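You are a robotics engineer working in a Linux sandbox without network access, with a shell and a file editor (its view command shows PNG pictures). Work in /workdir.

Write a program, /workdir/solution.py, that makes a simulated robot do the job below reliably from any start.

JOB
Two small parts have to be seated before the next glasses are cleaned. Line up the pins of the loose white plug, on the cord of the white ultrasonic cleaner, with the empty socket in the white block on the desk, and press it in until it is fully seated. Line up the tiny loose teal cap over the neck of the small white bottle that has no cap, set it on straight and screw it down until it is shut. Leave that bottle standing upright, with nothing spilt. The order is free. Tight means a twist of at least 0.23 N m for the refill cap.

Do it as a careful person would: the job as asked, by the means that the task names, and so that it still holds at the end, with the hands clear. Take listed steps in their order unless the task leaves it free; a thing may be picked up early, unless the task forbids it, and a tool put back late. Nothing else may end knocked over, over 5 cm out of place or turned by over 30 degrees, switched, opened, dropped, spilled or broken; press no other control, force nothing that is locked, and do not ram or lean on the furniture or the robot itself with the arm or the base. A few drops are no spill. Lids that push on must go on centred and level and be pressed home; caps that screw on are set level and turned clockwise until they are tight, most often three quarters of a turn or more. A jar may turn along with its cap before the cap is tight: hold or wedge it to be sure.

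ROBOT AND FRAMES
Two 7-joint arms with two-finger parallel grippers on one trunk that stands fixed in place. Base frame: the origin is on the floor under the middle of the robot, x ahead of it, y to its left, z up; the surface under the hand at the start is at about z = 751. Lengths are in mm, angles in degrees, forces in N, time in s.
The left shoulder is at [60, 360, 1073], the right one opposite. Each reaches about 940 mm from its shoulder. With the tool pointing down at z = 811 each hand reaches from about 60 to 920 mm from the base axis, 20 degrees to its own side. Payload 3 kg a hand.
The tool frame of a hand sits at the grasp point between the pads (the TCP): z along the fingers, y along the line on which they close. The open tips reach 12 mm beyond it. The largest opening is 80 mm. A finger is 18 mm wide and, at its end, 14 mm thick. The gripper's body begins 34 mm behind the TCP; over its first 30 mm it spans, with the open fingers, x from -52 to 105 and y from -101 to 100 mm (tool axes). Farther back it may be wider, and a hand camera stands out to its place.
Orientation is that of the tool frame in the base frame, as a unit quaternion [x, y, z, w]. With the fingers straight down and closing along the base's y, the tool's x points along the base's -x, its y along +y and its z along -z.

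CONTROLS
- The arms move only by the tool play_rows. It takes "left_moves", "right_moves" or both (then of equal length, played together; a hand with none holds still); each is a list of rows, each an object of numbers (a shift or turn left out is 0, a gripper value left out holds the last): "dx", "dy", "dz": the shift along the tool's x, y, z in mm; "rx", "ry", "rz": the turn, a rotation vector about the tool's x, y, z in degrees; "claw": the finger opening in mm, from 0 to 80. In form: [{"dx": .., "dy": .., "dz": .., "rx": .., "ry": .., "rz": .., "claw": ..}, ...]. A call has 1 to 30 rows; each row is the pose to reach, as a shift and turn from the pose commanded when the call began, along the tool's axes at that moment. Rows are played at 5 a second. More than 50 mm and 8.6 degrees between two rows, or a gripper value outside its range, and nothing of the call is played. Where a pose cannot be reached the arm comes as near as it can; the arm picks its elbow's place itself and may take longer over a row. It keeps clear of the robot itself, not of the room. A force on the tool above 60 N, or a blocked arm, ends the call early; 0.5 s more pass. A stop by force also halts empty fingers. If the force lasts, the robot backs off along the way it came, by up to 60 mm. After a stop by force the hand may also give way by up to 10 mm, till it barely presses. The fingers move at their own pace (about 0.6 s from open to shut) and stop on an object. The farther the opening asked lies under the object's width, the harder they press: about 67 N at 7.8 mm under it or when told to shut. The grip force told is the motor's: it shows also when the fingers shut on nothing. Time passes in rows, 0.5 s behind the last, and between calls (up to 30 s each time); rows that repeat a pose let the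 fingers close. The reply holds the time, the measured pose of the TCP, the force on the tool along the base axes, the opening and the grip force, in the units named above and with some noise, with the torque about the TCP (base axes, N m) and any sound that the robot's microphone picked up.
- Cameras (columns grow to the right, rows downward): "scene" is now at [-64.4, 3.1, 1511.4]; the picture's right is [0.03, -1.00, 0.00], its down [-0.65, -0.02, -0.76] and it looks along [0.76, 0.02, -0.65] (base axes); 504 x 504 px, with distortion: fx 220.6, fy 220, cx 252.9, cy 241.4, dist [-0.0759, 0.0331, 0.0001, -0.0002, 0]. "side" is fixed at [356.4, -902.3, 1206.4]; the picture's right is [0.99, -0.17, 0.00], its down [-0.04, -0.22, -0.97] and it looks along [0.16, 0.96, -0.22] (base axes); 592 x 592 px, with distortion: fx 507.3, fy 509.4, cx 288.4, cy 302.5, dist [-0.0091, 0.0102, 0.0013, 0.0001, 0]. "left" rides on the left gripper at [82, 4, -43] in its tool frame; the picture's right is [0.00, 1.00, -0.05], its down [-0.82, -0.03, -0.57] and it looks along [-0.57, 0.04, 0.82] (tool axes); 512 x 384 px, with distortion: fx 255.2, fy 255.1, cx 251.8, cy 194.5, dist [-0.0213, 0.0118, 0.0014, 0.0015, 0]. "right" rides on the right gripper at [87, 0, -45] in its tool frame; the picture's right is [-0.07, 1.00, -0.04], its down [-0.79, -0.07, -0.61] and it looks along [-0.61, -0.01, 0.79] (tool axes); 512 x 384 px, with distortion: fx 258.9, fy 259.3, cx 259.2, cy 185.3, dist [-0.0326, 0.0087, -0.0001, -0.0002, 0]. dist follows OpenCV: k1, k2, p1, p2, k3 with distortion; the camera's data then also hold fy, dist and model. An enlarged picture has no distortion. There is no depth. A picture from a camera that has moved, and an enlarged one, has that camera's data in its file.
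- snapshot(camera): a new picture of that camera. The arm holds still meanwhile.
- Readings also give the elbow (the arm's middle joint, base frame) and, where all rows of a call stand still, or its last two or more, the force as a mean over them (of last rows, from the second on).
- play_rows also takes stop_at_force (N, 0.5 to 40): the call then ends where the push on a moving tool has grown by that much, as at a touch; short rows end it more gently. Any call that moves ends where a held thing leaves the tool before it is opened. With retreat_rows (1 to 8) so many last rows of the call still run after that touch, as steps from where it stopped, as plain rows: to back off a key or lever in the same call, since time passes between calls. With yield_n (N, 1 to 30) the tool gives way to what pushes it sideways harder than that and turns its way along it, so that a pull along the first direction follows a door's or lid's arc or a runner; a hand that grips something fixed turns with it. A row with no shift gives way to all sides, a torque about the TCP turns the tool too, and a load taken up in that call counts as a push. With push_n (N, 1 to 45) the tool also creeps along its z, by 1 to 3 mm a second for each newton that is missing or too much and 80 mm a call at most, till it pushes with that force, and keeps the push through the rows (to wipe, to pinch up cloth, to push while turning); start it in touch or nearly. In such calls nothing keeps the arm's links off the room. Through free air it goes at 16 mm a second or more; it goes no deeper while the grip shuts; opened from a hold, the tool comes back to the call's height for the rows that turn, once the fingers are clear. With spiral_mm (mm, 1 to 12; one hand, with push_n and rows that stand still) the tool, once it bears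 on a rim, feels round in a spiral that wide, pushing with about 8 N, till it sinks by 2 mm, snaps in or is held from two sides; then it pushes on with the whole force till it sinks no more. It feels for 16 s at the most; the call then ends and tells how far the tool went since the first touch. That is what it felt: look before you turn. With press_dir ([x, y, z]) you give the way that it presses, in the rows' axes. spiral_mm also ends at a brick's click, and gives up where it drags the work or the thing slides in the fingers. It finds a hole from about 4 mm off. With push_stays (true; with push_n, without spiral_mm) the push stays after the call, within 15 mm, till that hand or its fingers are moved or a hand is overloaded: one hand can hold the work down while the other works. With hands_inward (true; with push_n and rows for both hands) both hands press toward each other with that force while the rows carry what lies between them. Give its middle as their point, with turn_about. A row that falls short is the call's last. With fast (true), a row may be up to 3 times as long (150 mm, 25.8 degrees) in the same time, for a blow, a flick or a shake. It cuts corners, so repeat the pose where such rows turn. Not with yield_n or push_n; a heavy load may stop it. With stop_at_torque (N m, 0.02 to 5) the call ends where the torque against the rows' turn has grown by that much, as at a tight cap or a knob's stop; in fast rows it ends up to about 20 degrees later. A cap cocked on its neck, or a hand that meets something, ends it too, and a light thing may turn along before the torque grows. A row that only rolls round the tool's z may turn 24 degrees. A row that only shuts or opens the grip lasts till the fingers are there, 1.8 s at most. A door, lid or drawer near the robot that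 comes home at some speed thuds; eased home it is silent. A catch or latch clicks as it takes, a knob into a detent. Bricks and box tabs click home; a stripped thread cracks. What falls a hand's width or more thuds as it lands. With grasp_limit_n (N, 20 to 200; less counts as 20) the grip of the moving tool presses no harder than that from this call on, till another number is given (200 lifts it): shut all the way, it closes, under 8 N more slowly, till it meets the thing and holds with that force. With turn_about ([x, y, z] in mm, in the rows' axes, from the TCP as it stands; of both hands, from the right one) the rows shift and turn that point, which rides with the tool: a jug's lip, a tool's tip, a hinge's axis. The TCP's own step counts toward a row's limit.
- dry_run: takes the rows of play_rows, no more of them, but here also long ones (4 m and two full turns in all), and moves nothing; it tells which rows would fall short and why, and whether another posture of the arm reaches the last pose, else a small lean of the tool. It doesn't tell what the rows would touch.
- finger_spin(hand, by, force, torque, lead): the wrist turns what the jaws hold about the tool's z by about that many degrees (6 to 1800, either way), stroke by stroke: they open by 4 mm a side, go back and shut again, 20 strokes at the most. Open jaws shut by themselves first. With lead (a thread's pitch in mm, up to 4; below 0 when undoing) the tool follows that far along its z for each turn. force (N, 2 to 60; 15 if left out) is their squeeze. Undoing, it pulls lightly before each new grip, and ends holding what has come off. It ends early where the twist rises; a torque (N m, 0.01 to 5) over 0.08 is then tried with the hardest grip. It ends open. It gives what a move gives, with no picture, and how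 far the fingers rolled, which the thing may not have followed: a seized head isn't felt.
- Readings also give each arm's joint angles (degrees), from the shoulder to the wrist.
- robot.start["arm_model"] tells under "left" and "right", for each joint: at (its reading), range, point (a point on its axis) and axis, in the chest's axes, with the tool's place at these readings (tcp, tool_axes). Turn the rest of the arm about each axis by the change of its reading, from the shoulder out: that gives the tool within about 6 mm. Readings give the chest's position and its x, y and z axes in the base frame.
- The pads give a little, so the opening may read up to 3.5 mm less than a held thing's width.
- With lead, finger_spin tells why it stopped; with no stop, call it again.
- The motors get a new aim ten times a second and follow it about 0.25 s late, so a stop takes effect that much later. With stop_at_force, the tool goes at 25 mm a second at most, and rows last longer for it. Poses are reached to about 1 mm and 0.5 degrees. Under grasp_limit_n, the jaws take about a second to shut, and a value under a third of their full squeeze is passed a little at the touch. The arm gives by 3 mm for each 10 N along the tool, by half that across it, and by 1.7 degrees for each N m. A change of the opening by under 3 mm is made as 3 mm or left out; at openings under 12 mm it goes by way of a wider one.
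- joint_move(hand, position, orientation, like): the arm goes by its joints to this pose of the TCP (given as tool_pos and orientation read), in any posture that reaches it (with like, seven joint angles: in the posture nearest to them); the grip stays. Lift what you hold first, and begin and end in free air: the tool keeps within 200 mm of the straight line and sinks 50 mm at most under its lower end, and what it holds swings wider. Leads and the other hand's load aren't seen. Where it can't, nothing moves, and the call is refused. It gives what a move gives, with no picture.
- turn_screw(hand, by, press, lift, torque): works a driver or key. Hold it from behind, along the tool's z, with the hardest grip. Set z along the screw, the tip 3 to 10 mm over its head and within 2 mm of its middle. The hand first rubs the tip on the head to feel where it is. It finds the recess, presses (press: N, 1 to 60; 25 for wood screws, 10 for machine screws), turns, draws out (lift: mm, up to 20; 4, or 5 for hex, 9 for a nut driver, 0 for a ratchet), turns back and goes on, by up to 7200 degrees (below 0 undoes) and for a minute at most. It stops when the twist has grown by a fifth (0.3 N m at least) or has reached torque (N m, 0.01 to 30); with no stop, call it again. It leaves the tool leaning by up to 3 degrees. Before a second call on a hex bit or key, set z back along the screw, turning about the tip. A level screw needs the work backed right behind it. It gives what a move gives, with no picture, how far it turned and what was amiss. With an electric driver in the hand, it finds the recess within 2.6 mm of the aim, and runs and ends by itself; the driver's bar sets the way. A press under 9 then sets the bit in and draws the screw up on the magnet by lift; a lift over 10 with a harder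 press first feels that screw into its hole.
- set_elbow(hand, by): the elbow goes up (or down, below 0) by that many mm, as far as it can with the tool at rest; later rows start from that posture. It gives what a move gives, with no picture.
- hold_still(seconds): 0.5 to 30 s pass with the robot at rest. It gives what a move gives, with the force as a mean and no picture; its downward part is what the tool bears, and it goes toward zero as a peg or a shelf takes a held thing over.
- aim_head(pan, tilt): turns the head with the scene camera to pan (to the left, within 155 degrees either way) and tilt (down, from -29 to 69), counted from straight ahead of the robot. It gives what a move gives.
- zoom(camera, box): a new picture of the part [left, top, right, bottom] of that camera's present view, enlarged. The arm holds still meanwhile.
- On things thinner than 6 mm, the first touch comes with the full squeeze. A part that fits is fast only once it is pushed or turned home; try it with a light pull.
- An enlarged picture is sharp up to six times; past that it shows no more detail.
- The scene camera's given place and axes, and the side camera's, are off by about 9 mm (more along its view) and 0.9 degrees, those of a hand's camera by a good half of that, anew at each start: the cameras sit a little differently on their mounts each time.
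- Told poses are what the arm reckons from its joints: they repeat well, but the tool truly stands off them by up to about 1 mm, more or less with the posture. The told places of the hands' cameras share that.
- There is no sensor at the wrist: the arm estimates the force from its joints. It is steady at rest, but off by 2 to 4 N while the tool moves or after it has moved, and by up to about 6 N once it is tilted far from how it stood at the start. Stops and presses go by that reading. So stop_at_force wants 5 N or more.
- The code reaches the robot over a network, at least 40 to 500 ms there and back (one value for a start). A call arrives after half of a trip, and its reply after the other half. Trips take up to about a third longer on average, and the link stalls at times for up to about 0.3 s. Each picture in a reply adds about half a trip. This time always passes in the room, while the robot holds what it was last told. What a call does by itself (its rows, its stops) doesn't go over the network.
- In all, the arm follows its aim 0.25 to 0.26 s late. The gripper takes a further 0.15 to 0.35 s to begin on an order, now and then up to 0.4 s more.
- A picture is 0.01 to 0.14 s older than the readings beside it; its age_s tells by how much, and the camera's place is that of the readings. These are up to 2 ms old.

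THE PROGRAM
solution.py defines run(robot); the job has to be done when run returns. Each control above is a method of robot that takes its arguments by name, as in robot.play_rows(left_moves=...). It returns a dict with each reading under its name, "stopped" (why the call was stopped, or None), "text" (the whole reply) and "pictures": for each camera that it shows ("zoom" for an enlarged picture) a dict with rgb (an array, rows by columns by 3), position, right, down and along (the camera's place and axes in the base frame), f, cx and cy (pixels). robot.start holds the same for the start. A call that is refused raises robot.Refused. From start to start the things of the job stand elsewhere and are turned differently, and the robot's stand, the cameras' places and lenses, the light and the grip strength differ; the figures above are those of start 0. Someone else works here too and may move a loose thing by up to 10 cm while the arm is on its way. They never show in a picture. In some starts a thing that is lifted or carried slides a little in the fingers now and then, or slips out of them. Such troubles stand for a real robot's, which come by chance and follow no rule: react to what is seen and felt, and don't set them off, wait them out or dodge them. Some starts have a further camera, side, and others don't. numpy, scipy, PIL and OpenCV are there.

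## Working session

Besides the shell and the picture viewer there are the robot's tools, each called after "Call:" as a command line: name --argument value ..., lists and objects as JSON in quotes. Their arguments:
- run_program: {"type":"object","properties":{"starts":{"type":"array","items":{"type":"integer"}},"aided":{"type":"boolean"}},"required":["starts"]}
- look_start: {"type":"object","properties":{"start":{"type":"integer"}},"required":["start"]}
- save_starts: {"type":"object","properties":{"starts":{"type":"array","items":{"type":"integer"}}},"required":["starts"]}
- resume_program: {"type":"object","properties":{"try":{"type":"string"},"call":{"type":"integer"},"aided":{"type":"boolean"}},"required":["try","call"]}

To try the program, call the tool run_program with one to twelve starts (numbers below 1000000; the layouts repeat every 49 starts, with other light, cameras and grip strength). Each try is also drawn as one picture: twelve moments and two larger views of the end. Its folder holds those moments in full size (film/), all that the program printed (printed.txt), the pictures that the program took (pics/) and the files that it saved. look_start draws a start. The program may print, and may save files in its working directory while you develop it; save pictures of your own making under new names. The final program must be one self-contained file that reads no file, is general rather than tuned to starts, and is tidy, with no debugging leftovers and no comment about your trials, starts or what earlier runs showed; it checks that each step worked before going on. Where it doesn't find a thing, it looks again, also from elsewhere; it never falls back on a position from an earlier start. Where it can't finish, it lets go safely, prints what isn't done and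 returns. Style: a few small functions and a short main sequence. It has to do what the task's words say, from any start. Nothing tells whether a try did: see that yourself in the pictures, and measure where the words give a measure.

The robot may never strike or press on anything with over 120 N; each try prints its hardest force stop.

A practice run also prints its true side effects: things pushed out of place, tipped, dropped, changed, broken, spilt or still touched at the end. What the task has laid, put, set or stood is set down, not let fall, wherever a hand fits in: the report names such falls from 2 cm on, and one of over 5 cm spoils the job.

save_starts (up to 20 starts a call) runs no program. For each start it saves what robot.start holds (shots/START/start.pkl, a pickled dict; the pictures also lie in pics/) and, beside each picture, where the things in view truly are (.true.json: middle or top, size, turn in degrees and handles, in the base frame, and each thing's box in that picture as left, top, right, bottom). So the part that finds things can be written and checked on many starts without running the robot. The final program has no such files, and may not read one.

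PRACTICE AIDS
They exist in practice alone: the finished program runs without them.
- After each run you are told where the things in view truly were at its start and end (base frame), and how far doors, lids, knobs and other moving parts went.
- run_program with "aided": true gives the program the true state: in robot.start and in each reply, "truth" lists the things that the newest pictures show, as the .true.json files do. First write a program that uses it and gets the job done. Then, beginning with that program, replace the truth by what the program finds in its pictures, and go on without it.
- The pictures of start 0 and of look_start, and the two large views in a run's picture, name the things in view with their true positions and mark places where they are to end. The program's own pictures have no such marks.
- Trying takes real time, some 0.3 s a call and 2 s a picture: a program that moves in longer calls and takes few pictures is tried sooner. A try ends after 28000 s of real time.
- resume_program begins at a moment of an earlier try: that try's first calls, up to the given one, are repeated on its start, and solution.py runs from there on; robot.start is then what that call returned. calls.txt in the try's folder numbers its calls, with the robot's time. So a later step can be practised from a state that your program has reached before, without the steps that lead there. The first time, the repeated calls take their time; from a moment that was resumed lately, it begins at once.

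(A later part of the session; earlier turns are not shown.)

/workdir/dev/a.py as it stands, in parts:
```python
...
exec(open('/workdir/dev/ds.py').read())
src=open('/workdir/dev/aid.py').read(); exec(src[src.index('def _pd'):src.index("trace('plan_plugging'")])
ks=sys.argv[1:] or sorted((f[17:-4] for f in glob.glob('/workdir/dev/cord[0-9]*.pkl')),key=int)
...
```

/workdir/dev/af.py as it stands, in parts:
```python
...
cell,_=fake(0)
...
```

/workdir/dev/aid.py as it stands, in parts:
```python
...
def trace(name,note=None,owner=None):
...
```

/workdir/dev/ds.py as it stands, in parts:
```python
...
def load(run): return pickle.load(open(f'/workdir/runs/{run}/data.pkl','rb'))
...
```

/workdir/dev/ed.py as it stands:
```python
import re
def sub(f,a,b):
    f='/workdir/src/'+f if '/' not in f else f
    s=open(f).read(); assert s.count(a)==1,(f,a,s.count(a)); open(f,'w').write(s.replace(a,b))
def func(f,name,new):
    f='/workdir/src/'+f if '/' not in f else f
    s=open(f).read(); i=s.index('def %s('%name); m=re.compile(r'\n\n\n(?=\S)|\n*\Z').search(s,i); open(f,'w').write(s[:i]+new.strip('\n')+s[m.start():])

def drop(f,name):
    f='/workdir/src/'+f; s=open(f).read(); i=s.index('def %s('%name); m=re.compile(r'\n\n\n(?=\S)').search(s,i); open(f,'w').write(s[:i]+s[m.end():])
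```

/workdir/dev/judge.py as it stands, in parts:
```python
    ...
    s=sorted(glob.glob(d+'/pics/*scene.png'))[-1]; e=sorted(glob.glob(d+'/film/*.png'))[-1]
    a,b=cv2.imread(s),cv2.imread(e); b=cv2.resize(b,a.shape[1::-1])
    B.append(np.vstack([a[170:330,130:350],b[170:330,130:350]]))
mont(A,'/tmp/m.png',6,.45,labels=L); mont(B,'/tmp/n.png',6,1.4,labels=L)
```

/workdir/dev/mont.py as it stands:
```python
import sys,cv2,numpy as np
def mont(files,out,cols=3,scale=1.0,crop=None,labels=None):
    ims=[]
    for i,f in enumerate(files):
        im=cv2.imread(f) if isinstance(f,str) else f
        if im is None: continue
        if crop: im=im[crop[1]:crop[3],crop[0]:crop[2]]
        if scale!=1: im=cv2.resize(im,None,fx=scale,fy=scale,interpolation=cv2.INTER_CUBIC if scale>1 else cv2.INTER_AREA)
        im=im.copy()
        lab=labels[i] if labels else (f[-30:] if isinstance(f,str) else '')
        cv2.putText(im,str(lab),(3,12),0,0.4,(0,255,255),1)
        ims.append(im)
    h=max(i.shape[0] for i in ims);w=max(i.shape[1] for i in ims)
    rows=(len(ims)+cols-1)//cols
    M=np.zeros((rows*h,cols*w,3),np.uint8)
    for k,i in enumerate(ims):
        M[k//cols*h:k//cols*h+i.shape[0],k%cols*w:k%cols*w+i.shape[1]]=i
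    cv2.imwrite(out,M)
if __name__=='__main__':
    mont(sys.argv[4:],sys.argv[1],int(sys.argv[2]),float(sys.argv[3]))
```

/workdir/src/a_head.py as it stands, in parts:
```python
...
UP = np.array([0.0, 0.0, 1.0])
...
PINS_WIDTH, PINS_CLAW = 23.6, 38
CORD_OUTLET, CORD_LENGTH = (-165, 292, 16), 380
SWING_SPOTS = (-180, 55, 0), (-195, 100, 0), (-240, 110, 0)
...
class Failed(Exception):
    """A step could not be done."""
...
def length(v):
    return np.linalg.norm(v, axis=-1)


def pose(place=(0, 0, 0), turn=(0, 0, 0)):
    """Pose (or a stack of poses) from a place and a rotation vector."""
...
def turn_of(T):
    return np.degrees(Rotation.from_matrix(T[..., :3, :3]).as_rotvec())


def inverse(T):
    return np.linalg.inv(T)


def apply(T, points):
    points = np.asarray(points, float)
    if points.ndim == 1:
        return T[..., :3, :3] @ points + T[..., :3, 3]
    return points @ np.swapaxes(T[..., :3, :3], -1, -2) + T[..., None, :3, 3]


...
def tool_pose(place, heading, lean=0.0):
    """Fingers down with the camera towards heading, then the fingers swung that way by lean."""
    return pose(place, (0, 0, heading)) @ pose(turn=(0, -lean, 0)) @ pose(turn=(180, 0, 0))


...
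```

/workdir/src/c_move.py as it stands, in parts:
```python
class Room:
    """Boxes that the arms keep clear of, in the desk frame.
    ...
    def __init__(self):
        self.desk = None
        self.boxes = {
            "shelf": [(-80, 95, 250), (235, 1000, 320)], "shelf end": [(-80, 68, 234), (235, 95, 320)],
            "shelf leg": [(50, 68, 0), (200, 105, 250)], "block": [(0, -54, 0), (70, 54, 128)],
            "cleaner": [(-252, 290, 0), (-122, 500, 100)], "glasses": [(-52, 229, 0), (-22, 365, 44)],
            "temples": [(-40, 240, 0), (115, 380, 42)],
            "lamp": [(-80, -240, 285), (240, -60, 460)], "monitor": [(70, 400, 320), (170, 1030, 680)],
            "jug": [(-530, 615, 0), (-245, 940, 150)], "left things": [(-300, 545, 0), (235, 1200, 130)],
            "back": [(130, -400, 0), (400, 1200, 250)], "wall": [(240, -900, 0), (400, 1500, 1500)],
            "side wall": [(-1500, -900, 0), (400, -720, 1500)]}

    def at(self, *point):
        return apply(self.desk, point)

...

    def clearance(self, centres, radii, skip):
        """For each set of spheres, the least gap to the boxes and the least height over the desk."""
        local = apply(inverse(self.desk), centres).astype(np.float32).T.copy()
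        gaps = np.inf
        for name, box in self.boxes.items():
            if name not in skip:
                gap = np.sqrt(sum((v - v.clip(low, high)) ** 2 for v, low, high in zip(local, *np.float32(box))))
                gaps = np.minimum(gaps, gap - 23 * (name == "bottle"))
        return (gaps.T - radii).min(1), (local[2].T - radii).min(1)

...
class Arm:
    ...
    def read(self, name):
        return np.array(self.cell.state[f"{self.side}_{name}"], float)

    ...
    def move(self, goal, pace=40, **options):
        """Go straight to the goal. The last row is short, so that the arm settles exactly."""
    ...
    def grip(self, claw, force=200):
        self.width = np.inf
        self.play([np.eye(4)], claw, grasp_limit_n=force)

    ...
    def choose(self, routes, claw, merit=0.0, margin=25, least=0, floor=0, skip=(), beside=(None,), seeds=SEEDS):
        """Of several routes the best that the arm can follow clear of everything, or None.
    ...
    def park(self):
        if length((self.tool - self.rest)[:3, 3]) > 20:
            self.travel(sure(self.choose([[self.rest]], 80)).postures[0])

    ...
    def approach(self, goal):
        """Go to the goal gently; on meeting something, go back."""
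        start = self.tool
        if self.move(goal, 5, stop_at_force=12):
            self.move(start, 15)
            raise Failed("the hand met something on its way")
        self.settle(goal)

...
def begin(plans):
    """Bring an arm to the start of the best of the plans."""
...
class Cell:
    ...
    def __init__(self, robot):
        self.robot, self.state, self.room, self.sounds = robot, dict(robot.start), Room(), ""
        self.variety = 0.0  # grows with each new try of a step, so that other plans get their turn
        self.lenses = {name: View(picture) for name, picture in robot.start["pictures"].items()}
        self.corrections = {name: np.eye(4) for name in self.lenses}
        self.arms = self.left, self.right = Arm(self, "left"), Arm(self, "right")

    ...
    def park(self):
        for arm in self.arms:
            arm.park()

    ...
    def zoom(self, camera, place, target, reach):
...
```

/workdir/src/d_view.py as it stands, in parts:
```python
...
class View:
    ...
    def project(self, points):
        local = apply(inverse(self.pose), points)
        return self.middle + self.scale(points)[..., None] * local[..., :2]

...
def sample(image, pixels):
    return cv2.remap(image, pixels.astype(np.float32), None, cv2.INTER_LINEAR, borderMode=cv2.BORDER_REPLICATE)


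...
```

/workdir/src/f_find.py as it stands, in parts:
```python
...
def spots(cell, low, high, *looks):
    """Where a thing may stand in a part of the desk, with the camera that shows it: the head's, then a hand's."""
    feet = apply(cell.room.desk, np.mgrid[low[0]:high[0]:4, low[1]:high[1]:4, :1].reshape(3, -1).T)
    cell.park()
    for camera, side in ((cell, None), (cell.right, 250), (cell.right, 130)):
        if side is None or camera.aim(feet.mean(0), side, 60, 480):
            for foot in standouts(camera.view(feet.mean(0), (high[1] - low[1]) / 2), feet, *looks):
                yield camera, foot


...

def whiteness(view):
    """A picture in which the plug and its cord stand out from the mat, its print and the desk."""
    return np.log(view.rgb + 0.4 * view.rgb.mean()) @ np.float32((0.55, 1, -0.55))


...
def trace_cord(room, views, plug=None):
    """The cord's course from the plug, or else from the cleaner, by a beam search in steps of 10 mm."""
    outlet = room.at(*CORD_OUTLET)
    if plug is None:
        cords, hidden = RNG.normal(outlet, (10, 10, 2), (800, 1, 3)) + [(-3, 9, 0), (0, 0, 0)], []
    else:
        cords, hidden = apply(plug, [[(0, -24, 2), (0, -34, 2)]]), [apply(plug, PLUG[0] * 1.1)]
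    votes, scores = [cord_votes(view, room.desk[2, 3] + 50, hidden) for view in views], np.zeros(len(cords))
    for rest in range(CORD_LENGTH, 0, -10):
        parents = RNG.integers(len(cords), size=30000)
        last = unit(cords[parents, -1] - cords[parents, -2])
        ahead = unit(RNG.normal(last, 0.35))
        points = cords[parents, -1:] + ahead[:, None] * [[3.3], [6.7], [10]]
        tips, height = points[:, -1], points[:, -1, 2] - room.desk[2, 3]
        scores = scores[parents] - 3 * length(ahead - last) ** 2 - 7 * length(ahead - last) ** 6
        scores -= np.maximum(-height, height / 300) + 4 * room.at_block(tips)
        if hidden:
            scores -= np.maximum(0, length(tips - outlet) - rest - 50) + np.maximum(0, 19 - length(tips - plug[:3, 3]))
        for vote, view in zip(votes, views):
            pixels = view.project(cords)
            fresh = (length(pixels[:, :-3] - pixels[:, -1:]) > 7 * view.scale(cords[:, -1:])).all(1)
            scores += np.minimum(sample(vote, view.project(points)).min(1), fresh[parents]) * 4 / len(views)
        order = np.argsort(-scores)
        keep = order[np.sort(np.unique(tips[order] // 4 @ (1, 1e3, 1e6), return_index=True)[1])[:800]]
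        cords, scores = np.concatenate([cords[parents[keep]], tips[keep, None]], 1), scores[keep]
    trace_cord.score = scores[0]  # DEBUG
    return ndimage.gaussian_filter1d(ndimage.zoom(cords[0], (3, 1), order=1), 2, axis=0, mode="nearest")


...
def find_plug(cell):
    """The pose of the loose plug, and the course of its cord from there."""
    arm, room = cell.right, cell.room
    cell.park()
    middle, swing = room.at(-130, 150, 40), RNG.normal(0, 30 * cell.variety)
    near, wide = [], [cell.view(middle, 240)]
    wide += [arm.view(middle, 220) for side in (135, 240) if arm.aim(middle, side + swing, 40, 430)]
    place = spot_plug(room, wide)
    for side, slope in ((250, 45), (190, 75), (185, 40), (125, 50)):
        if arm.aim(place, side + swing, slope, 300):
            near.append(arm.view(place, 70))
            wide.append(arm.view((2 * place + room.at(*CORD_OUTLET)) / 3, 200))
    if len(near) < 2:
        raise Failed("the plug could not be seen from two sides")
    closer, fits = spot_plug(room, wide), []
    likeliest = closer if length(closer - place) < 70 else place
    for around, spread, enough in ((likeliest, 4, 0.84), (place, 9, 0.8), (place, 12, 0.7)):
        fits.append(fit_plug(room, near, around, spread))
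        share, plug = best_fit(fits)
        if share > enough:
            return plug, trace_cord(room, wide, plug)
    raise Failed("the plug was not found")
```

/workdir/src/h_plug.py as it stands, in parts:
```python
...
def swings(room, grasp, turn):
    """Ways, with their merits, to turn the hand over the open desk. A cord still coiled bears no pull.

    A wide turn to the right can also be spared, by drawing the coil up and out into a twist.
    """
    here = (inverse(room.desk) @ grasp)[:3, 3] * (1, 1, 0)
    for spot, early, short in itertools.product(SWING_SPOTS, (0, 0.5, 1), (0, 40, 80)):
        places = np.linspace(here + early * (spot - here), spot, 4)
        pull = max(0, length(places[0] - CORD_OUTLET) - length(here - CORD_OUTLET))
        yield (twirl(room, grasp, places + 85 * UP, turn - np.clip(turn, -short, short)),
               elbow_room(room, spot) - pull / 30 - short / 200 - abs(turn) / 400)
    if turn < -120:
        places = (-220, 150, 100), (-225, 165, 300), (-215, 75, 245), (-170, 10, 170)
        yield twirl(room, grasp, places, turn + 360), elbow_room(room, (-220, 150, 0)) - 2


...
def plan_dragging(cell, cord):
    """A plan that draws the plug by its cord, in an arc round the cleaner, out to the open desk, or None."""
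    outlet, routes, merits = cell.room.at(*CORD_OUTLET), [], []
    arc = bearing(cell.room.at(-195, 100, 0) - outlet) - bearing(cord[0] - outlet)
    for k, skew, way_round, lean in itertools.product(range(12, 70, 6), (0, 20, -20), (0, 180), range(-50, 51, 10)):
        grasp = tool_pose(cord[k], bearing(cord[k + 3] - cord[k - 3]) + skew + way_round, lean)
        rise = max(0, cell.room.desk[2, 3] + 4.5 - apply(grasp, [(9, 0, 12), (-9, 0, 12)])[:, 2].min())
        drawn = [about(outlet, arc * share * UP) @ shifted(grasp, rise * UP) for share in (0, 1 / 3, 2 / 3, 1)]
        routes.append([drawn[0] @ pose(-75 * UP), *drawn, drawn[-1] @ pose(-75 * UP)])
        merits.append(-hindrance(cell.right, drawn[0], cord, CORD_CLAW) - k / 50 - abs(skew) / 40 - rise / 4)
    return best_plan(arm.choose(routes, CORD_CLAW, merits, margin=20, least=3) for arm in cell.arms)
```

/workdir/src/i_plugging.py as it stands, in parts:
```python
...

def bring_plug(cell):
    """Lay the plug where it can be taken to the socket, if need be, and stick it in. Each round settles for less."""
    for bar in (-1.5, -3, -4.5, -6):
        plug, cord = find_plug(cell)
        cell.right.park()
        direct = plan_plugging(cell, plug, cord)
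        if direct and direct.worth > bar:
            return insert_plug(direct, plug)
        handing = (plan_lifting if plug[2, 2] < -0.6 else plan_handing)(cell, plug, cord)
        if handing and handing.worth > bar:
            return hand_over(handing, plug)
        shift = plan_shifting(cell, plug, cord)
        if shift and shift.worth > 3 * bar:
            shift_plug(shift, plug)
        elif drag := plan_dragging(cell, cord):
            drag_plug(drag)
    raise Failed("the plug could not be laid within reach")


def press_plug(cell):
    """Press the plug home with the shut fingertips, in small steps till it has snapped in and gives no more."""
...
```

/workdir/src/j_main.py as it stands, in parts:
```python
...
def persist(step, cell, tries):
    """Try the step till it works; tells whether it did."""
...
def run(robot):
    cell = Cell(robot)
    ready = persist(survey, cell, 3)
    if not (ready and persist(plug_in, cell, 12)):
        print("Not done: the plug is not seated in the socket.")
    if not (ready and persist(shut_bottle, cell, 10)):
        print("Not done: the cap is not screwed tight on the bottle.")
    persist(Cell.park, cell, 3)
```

View /tmp/m.png

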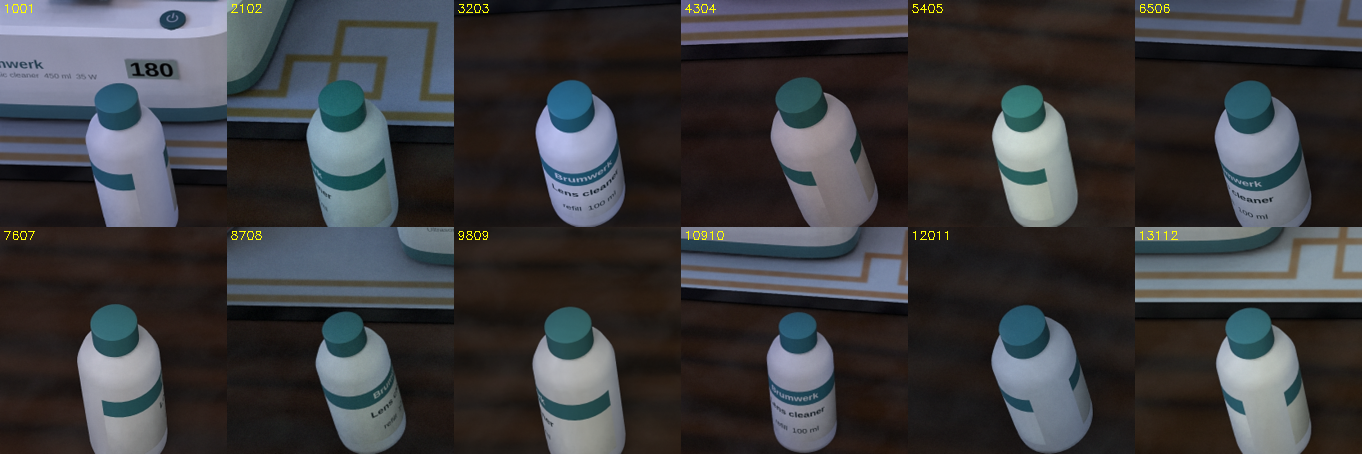

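View /tmp/n.png

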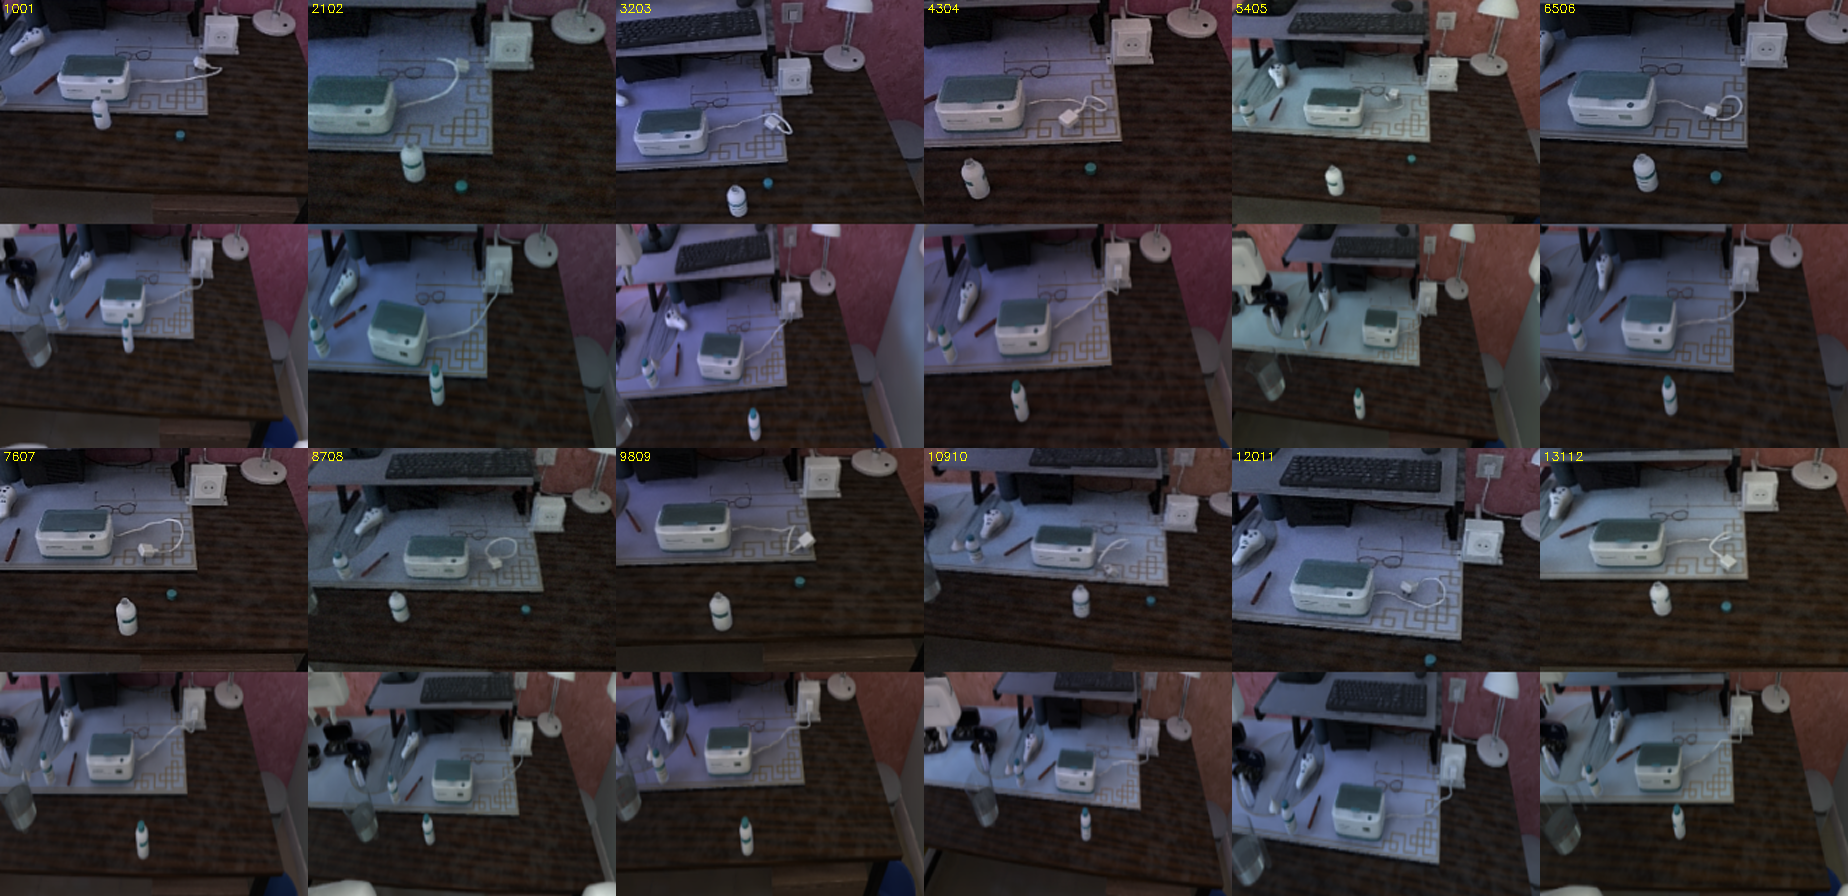

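```bash
cd /workdir && python - <<'E'
exec(open('dev/ed.py').read())
sub('/workdir/dev/judge.py',"b=cv2.resize(b,a.shape[1::-1])","b=cv2.resize(b[:,:b.shape[0]*a.shape[1]//a.shape[0]],a.shape[1::-1])")
sub('/workdir/dev/judge.py',"B.append(np.vstack([a[170:330,130:350],b[170:330,130:350]]))","B.append(np.dstack([a[...,1],a[...,1],b[...,1]])[170:330,110:350])")
sub('/workdir/dev/judge.py',"mont(B,'/tmp/n.png',6,1.4","mont(B,'/tmp/n.png',4,1.7")
E
python dev/judge.py 097 >/dev/null; grep -il thud runs/097*/*.txt
```

```text
(no output)
```

View /tmp/n.png

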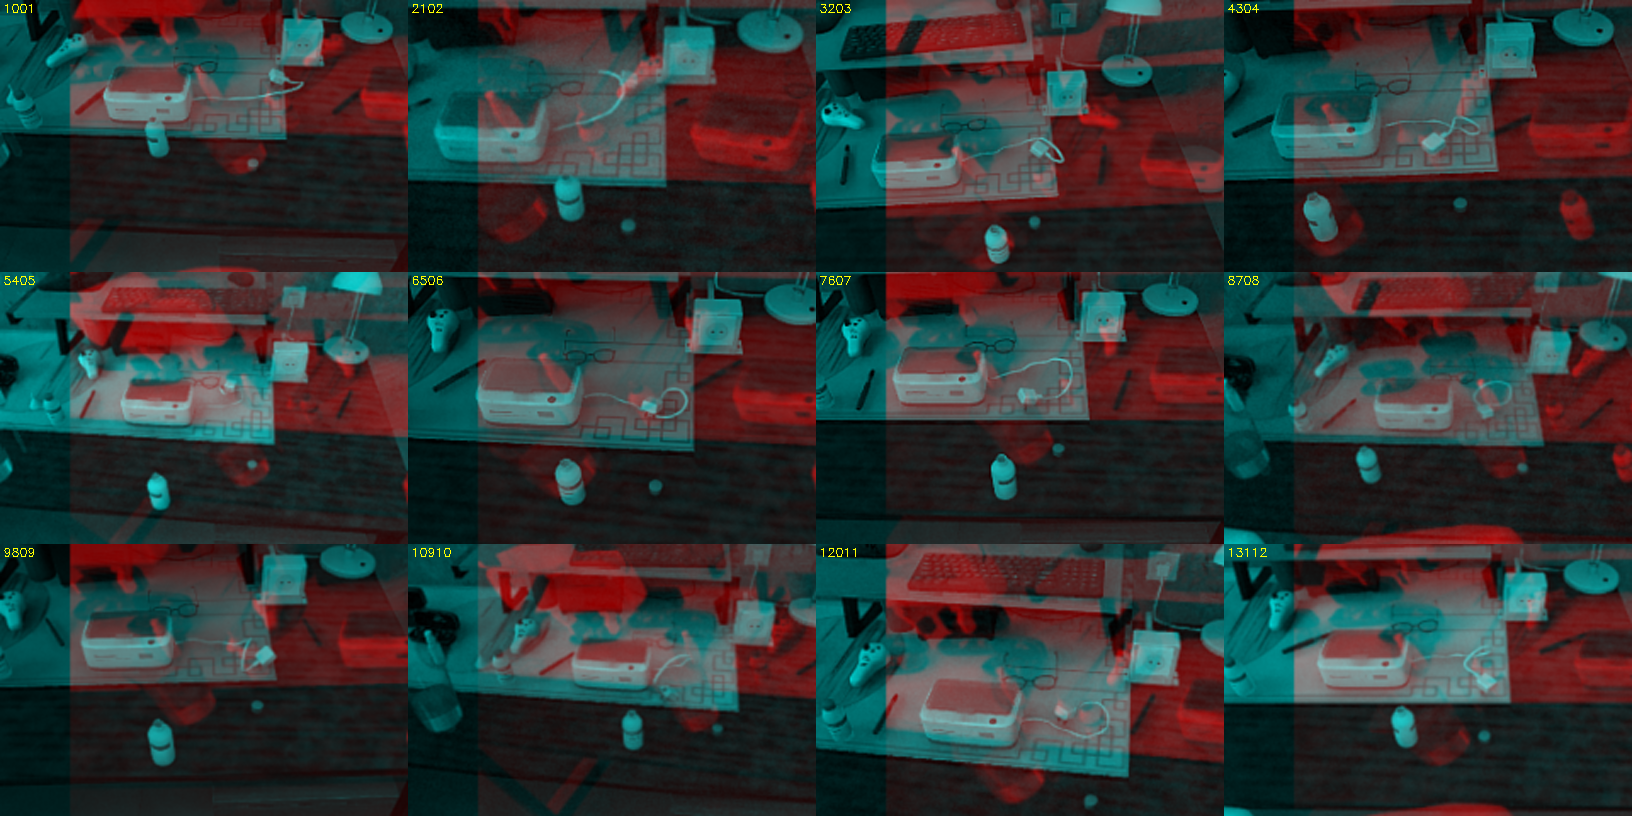

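```bash
cd /workdir && python - <<'E'
exec(open('dev/ed.py').read())
sub('/workdir/dev/judge.py',"b=cv2.resize(b[:,:b.shape[0]*a.shape[1]//a.shape[0]],a.shape[1::-1])","o=(b.shape[1]-b.shape[0])//2; b=cv2.resize(b[:,o:o+b.shape[0]],a.shape[1::-1])")
E
python dev/judge.py 097 >/dev/null
```

```text
(no output)
```

View /tmp/n.png

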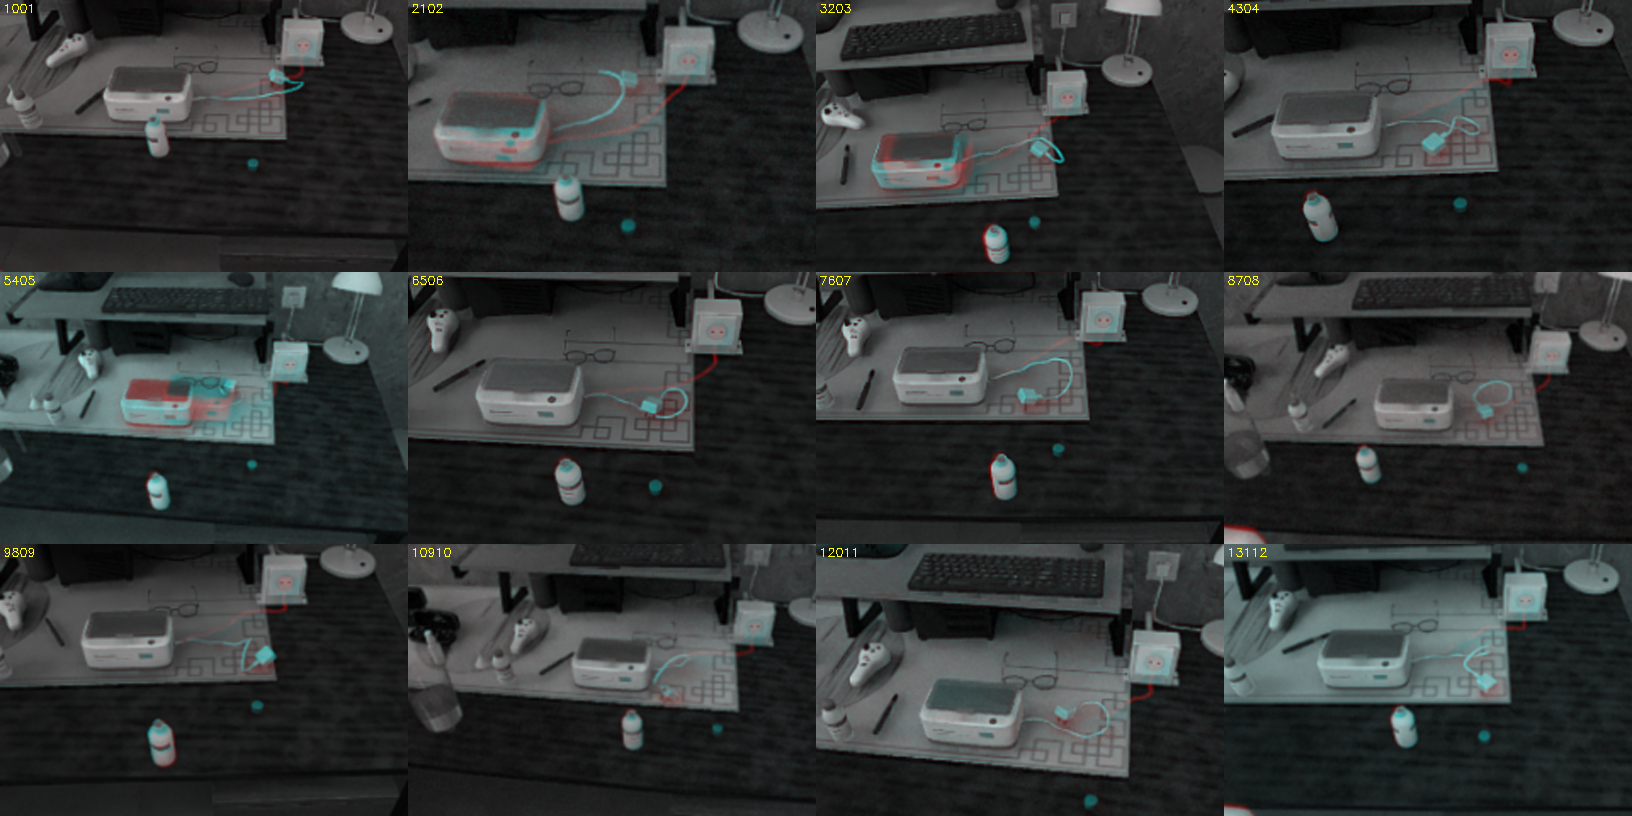

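```bash
cd /workdir && python - <<'E'
import sys,glob,json,cv2,numpy as np
sys.path[:0]=['/workdir/dev']
from mont import mont
d='/workdir/runs/097_start5405'
z=sorted(glob.glob(d+'/pics/*zoom.png'),key=lambda f:int(f.split('/')[-1].split('_')[0]))
A=[];L=[]
for f in z:
    j=json.load(open(f[:-4]+'.json'))
    if j['position'][2]>1450 and j['position'][0]<50 and 800<j['f']<1500: A.append(cv2.imread(f)); L.append(f[-12:-9]+' f%d'%j['f'])
print(L); mont(A,'/tmp/m.png',4,.8,labels=L)
E
```

```text
['006 f1099', '075 f1167', '147 f1167', '228 f1167', '288 f1167', '371 f1167']
```

View /tmp/m.png

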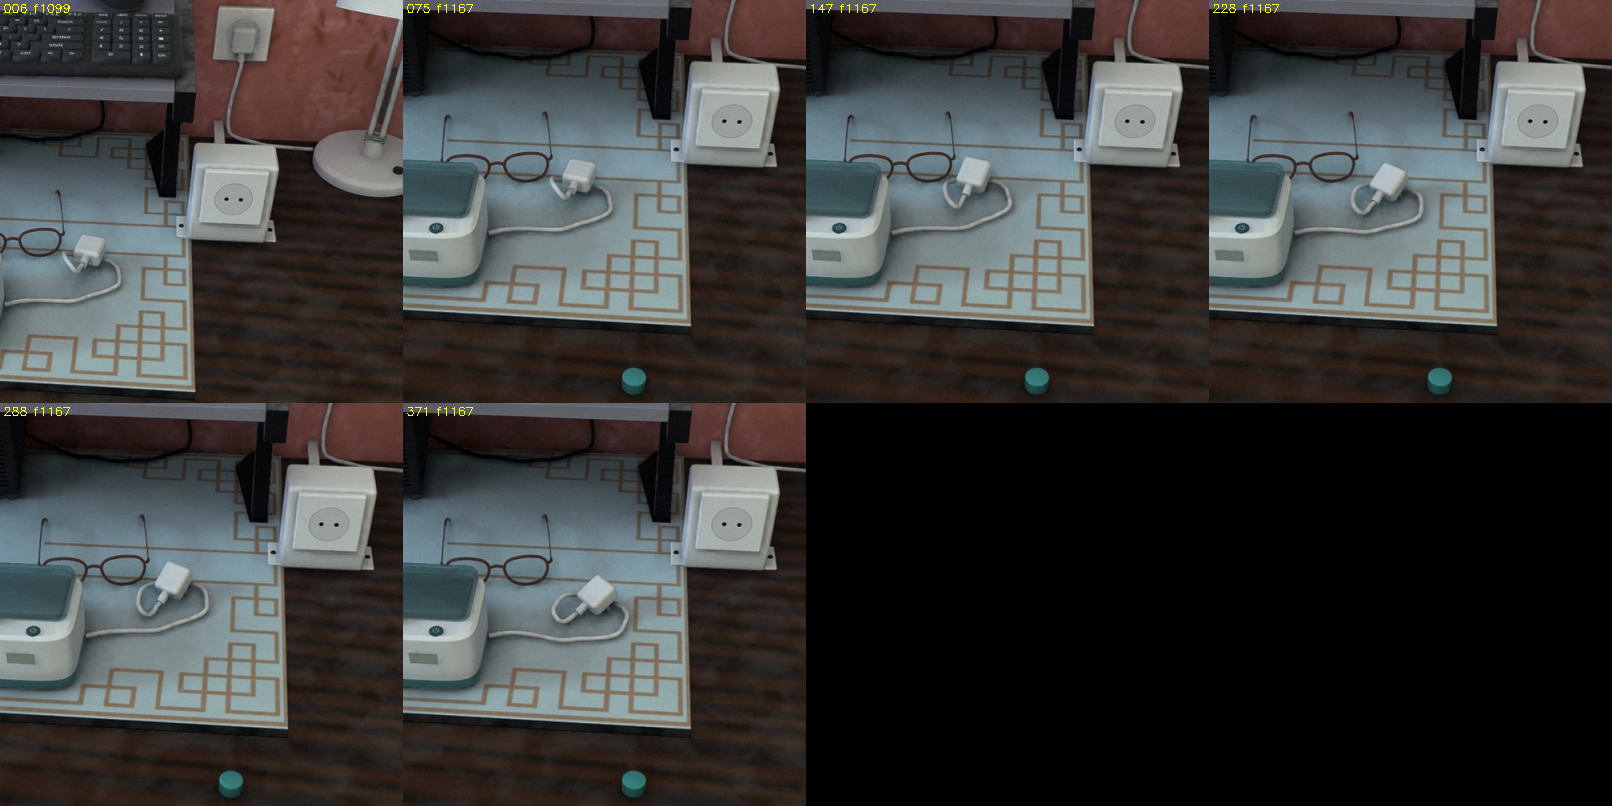

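View /workdir/runs/097_start5405/film.png

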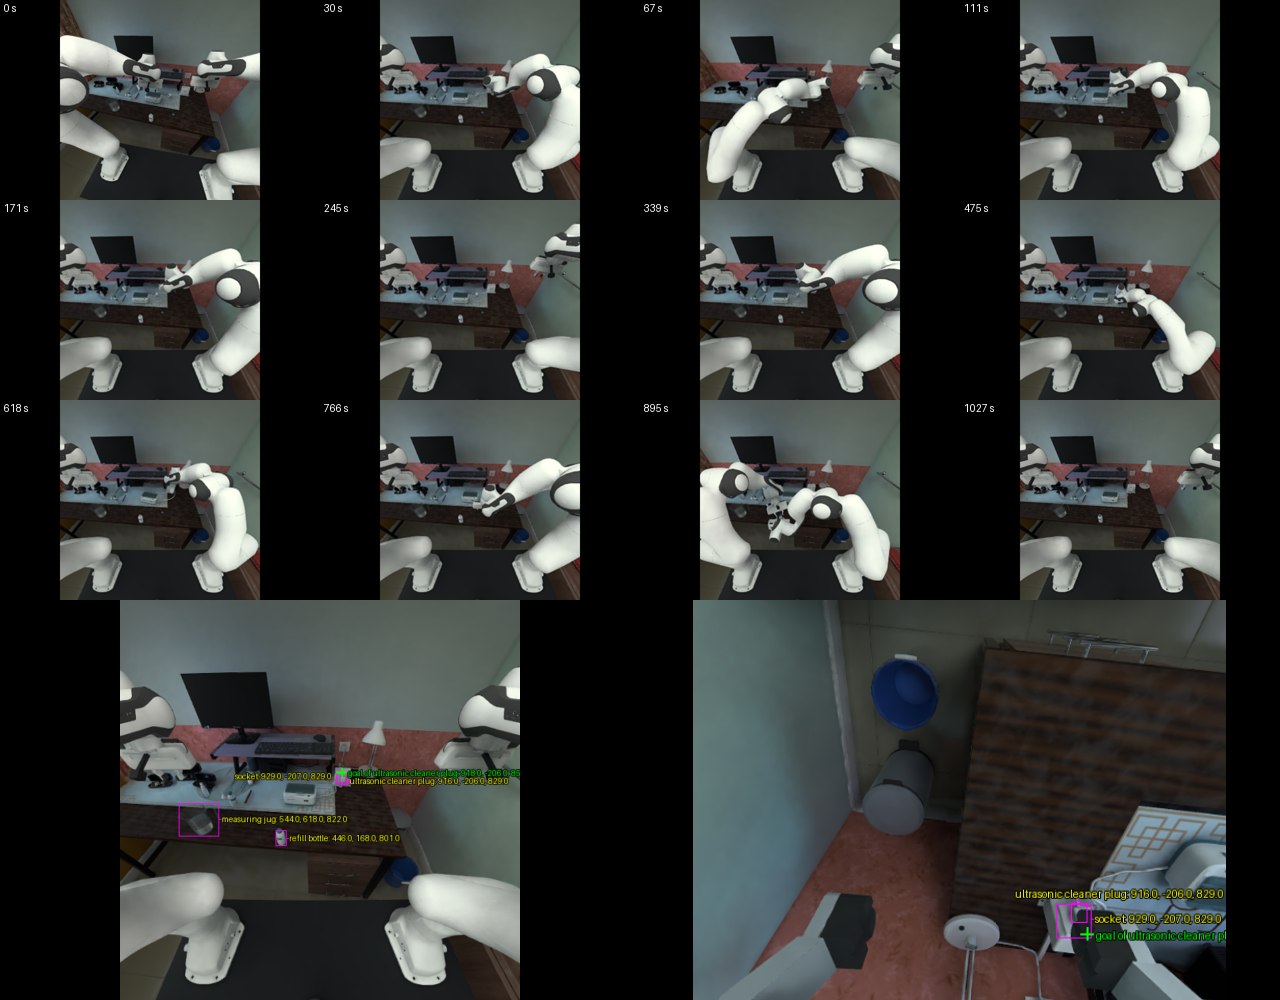

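```bash
cd /workdir && cp -r src src_bak_097 && grep -n "CORD_OUTLET" src/*.py dev/aid.py | cut -c1-170; python - <<'E'
exec(open('dev/ed.py').read())
sub('a_head.py',"CORD_OUTLET, CORD_LENGTH = (-165, 292, 16), 380","CLEANER_TOP, CORD_LENGTH = (-187, 395, 90), 380")
sub('b_arm.py','''            "cleaner": [(-252, 290, 0), (-122, 500, 100)], "glasses": [(-52, 229, 0), (-22, 365, 44)],
            "temples": [(-40, 240, 0), (115, 380, 42)],''','''''') if 0 else None
sub('c_move.py','''            "cleaner": [(-252, 290, 0), (-122, 500, 100)], "glasses": [(-52, 229, 0), (-22, 365, 44)],
            "temples": [(-40, 240, 0), (115, 380, 42)],''','''            "glasses": [(-52, 229, 0), (-22, 365, 44)], "temples": [(-40, 240, 0), (115, 380, 42)],''')
sub('c_move.py','''(400, -720, 1500)]}
''','''(400, -720, 1500)]}
        self.note_cleaner(pose(CLEANER_TOP))
''')
sub('c_move.py','''    def clearance(self, centres, radii, skip):''','''    def note_cleaner(self, top):
        """Keep the cleaner's box and its cord's outlet, from the pose of its top."""
        corners = apply(top, list(itertools.product((-65, 65), (-105, 105), (-90, 10))))
        self.boxes["cleaner"], self.outlet = [corners.min(0), corners.max(0)], apply(top, (22, -103, -74))

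    def clearance(self, centres, radii, skip):''')
sub('c_move.py','''        self.lenses = {name''','''        self.cleaner_at_first = None
        self.lenses = {name''')
sub('f_find.py',"    outlet = room.at(*CORD_OUTLET)","    outlet = room.at(*room.outlet)")
sub('f_find.py',"room.at(*CORD_OUTLET)) / 3","room.at(*room.outlet)) / 3")
sub('f_find.py',"""    cell.park()
    middle, swing""","""    find_cleaner(cell)
    middle, swing""")
sub('h_plug.py',"length(places[0] - CORD_OUTLET) - length(here - CORD_OUTLET)","length(places[0] - room.outlet) - length(here - room.outlet)")
sub('h_plug.py',"cell.room.at(*CORD_OUTLET)","cell.room.at(*cell.room.outlet)")
sub('f_find.py','''def whiteness(''','''def find_cleaner(cell):
    """The pose of the cleaner's top in the desk frame, by where the first picture of it shows again."""
    def chart(x, y, turn):
        grid = np.dstack(np.mgrid[-x:x:2, -y:y:2, :1])
        return sample(view.rgb, view.project(apply(cell.room.desk @ pose(CLEANER_TOP, turn * UP), grid)))

    cell.park()
    view, turns = cell.view(cell.room.at(-190, 310, 50), 290), range(-60, 61, 3)
    if cell.cleaner_at_first is None:
        cell.cleaner_at_first = chart(64, 104, 0)
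    scores = np.array([cv2.matchTemplate(chart(264, 354, turn), cell.cleaner_at_first, cv2.TM_CCOEFF_NORMED)
                       for turn in turns])
    k, row, column = np.unravel_index(scores.argmax(), scores.shape)
    find_cleaner.score = scores.max()  # DEBUG
    top = pose(CLEANER_TOP, turns[k] * UP) @ pose((2 * row - 200, 2 * column - 250, 0))
    cell.room.note_cleaner(top)
    return top


def whiteness(''')
sub('i_plugging.py','''        bring_plug(cell)
    press_plug(cell)''','''        bring_plug(cell)
        find_cleaner(cell)
    press_plug(cell)''')
s=open('src/i_plugging.py').read().rstrip('\n')
open('src/i_plugging.py','w').write(s+'''


def push_cleaner(cell, top):
    """Slide the cleaner to its own place, with the spread fingertips flat against its end, over the cord."""
    routes, home = [], pose(CLEANER_TOP)
    stops = (top, (0, -160, 10)), (top, (0, -120, -45)), (home, (0, -115, -45)), (home, (0, -160, 10))
    for lean in (55, 65, 75):
        routes.append([cell.room.desk @ frame @ tool_pose(tips, 90, lean) @ pose(-12 * UP) for frame, tips in stops])
    _, arm, route, _ = begin([arm.choose(routes, 50, skip=["cleaner", "cord"]) for arm in cell.arms])
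    arm.grip(50)
    arm.approach(route[1])
    arm.move(route[2], 5, stop_at_force=20)
    arm.move(arm.tool @ inverse(route[2]) @ route[3], 15)
    arm.grip(80)


def restore_cleaner(cell):
    """See that the cleaner stands where it stood, as its cord may have drawn it along."""
    for _ in range(3):
        top = find_cleaner(cell)
        if length(top[:3, 3] - CLEANER_TOP) < 38 and length(turn_of(top)) < 22:
            return
        push_cleaner(cell, top)
    raise Failed("the cleaner does not slide back")


''')
sub('j_main.py','''    if not (ready and persist(shut_bottle''','''    if ready and not persist(restore_cleaner, cell, 2):
        print("Not done: the cleaner is not back in its place.")
    if not (ready and persist(shut_bottle''')
sub('/workdir/dev/aid.py',"DBG=[]","""def _cl(r,cell,*a):
    U=DATA.get('truth',{}).get('ultrasonic cleaner')
    return 'score %.2f true %s %s'%(find_cleaner.score,U and np.subtract(U[-1]['centre'],U[0]['centre']),U and U[-1]['yaw']-U[0]['yaw'])
trace('find_cleaner',_cl); trace('push_cleaner',_cl)
DBG=[]""")
E
dev/mk.sh dev/t9.py; python -c "
import sys; sys.path.insert(0,'/workdir'); import os; os.chdir('/tmp'); import solution as S; r=S.Room(); print(r.boxes['cleaner'],r.outlet)"
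```

```text
src/a_head.py:21:CORD_OUTLET, CORD_LENGTH = (-165, 292, 16), 380
src/f_find.py:118:    outlet = room.at(*CORD_OUTLET)
src/f_find.py:185:            wide.append(arm.view((2 * place + room.at(*CORD_OUTLET)) / 3, 200))
src/h_plug.py:121:        pull = max(0, length(places[0] - CORD_OUTLET) - length(here - CORD_OUTLET))
src/h_plug.py:251:    outlet, routes, merits = cell.room.at(*CORD_OUTLET), [], []
dev/aid.py:107:            v=L.view((s.tool[:3,3]*3+cell.room.at(*CORD_OUTLET))/4,150); store('watch',view=pack(v),n=cell.robot.n); U=DATA['truth']['ultrasonic cleaner']
[array([-252.,  290.,    0.]), array([-122.,  500.,  100.])] [-165.  292.   16.]
```

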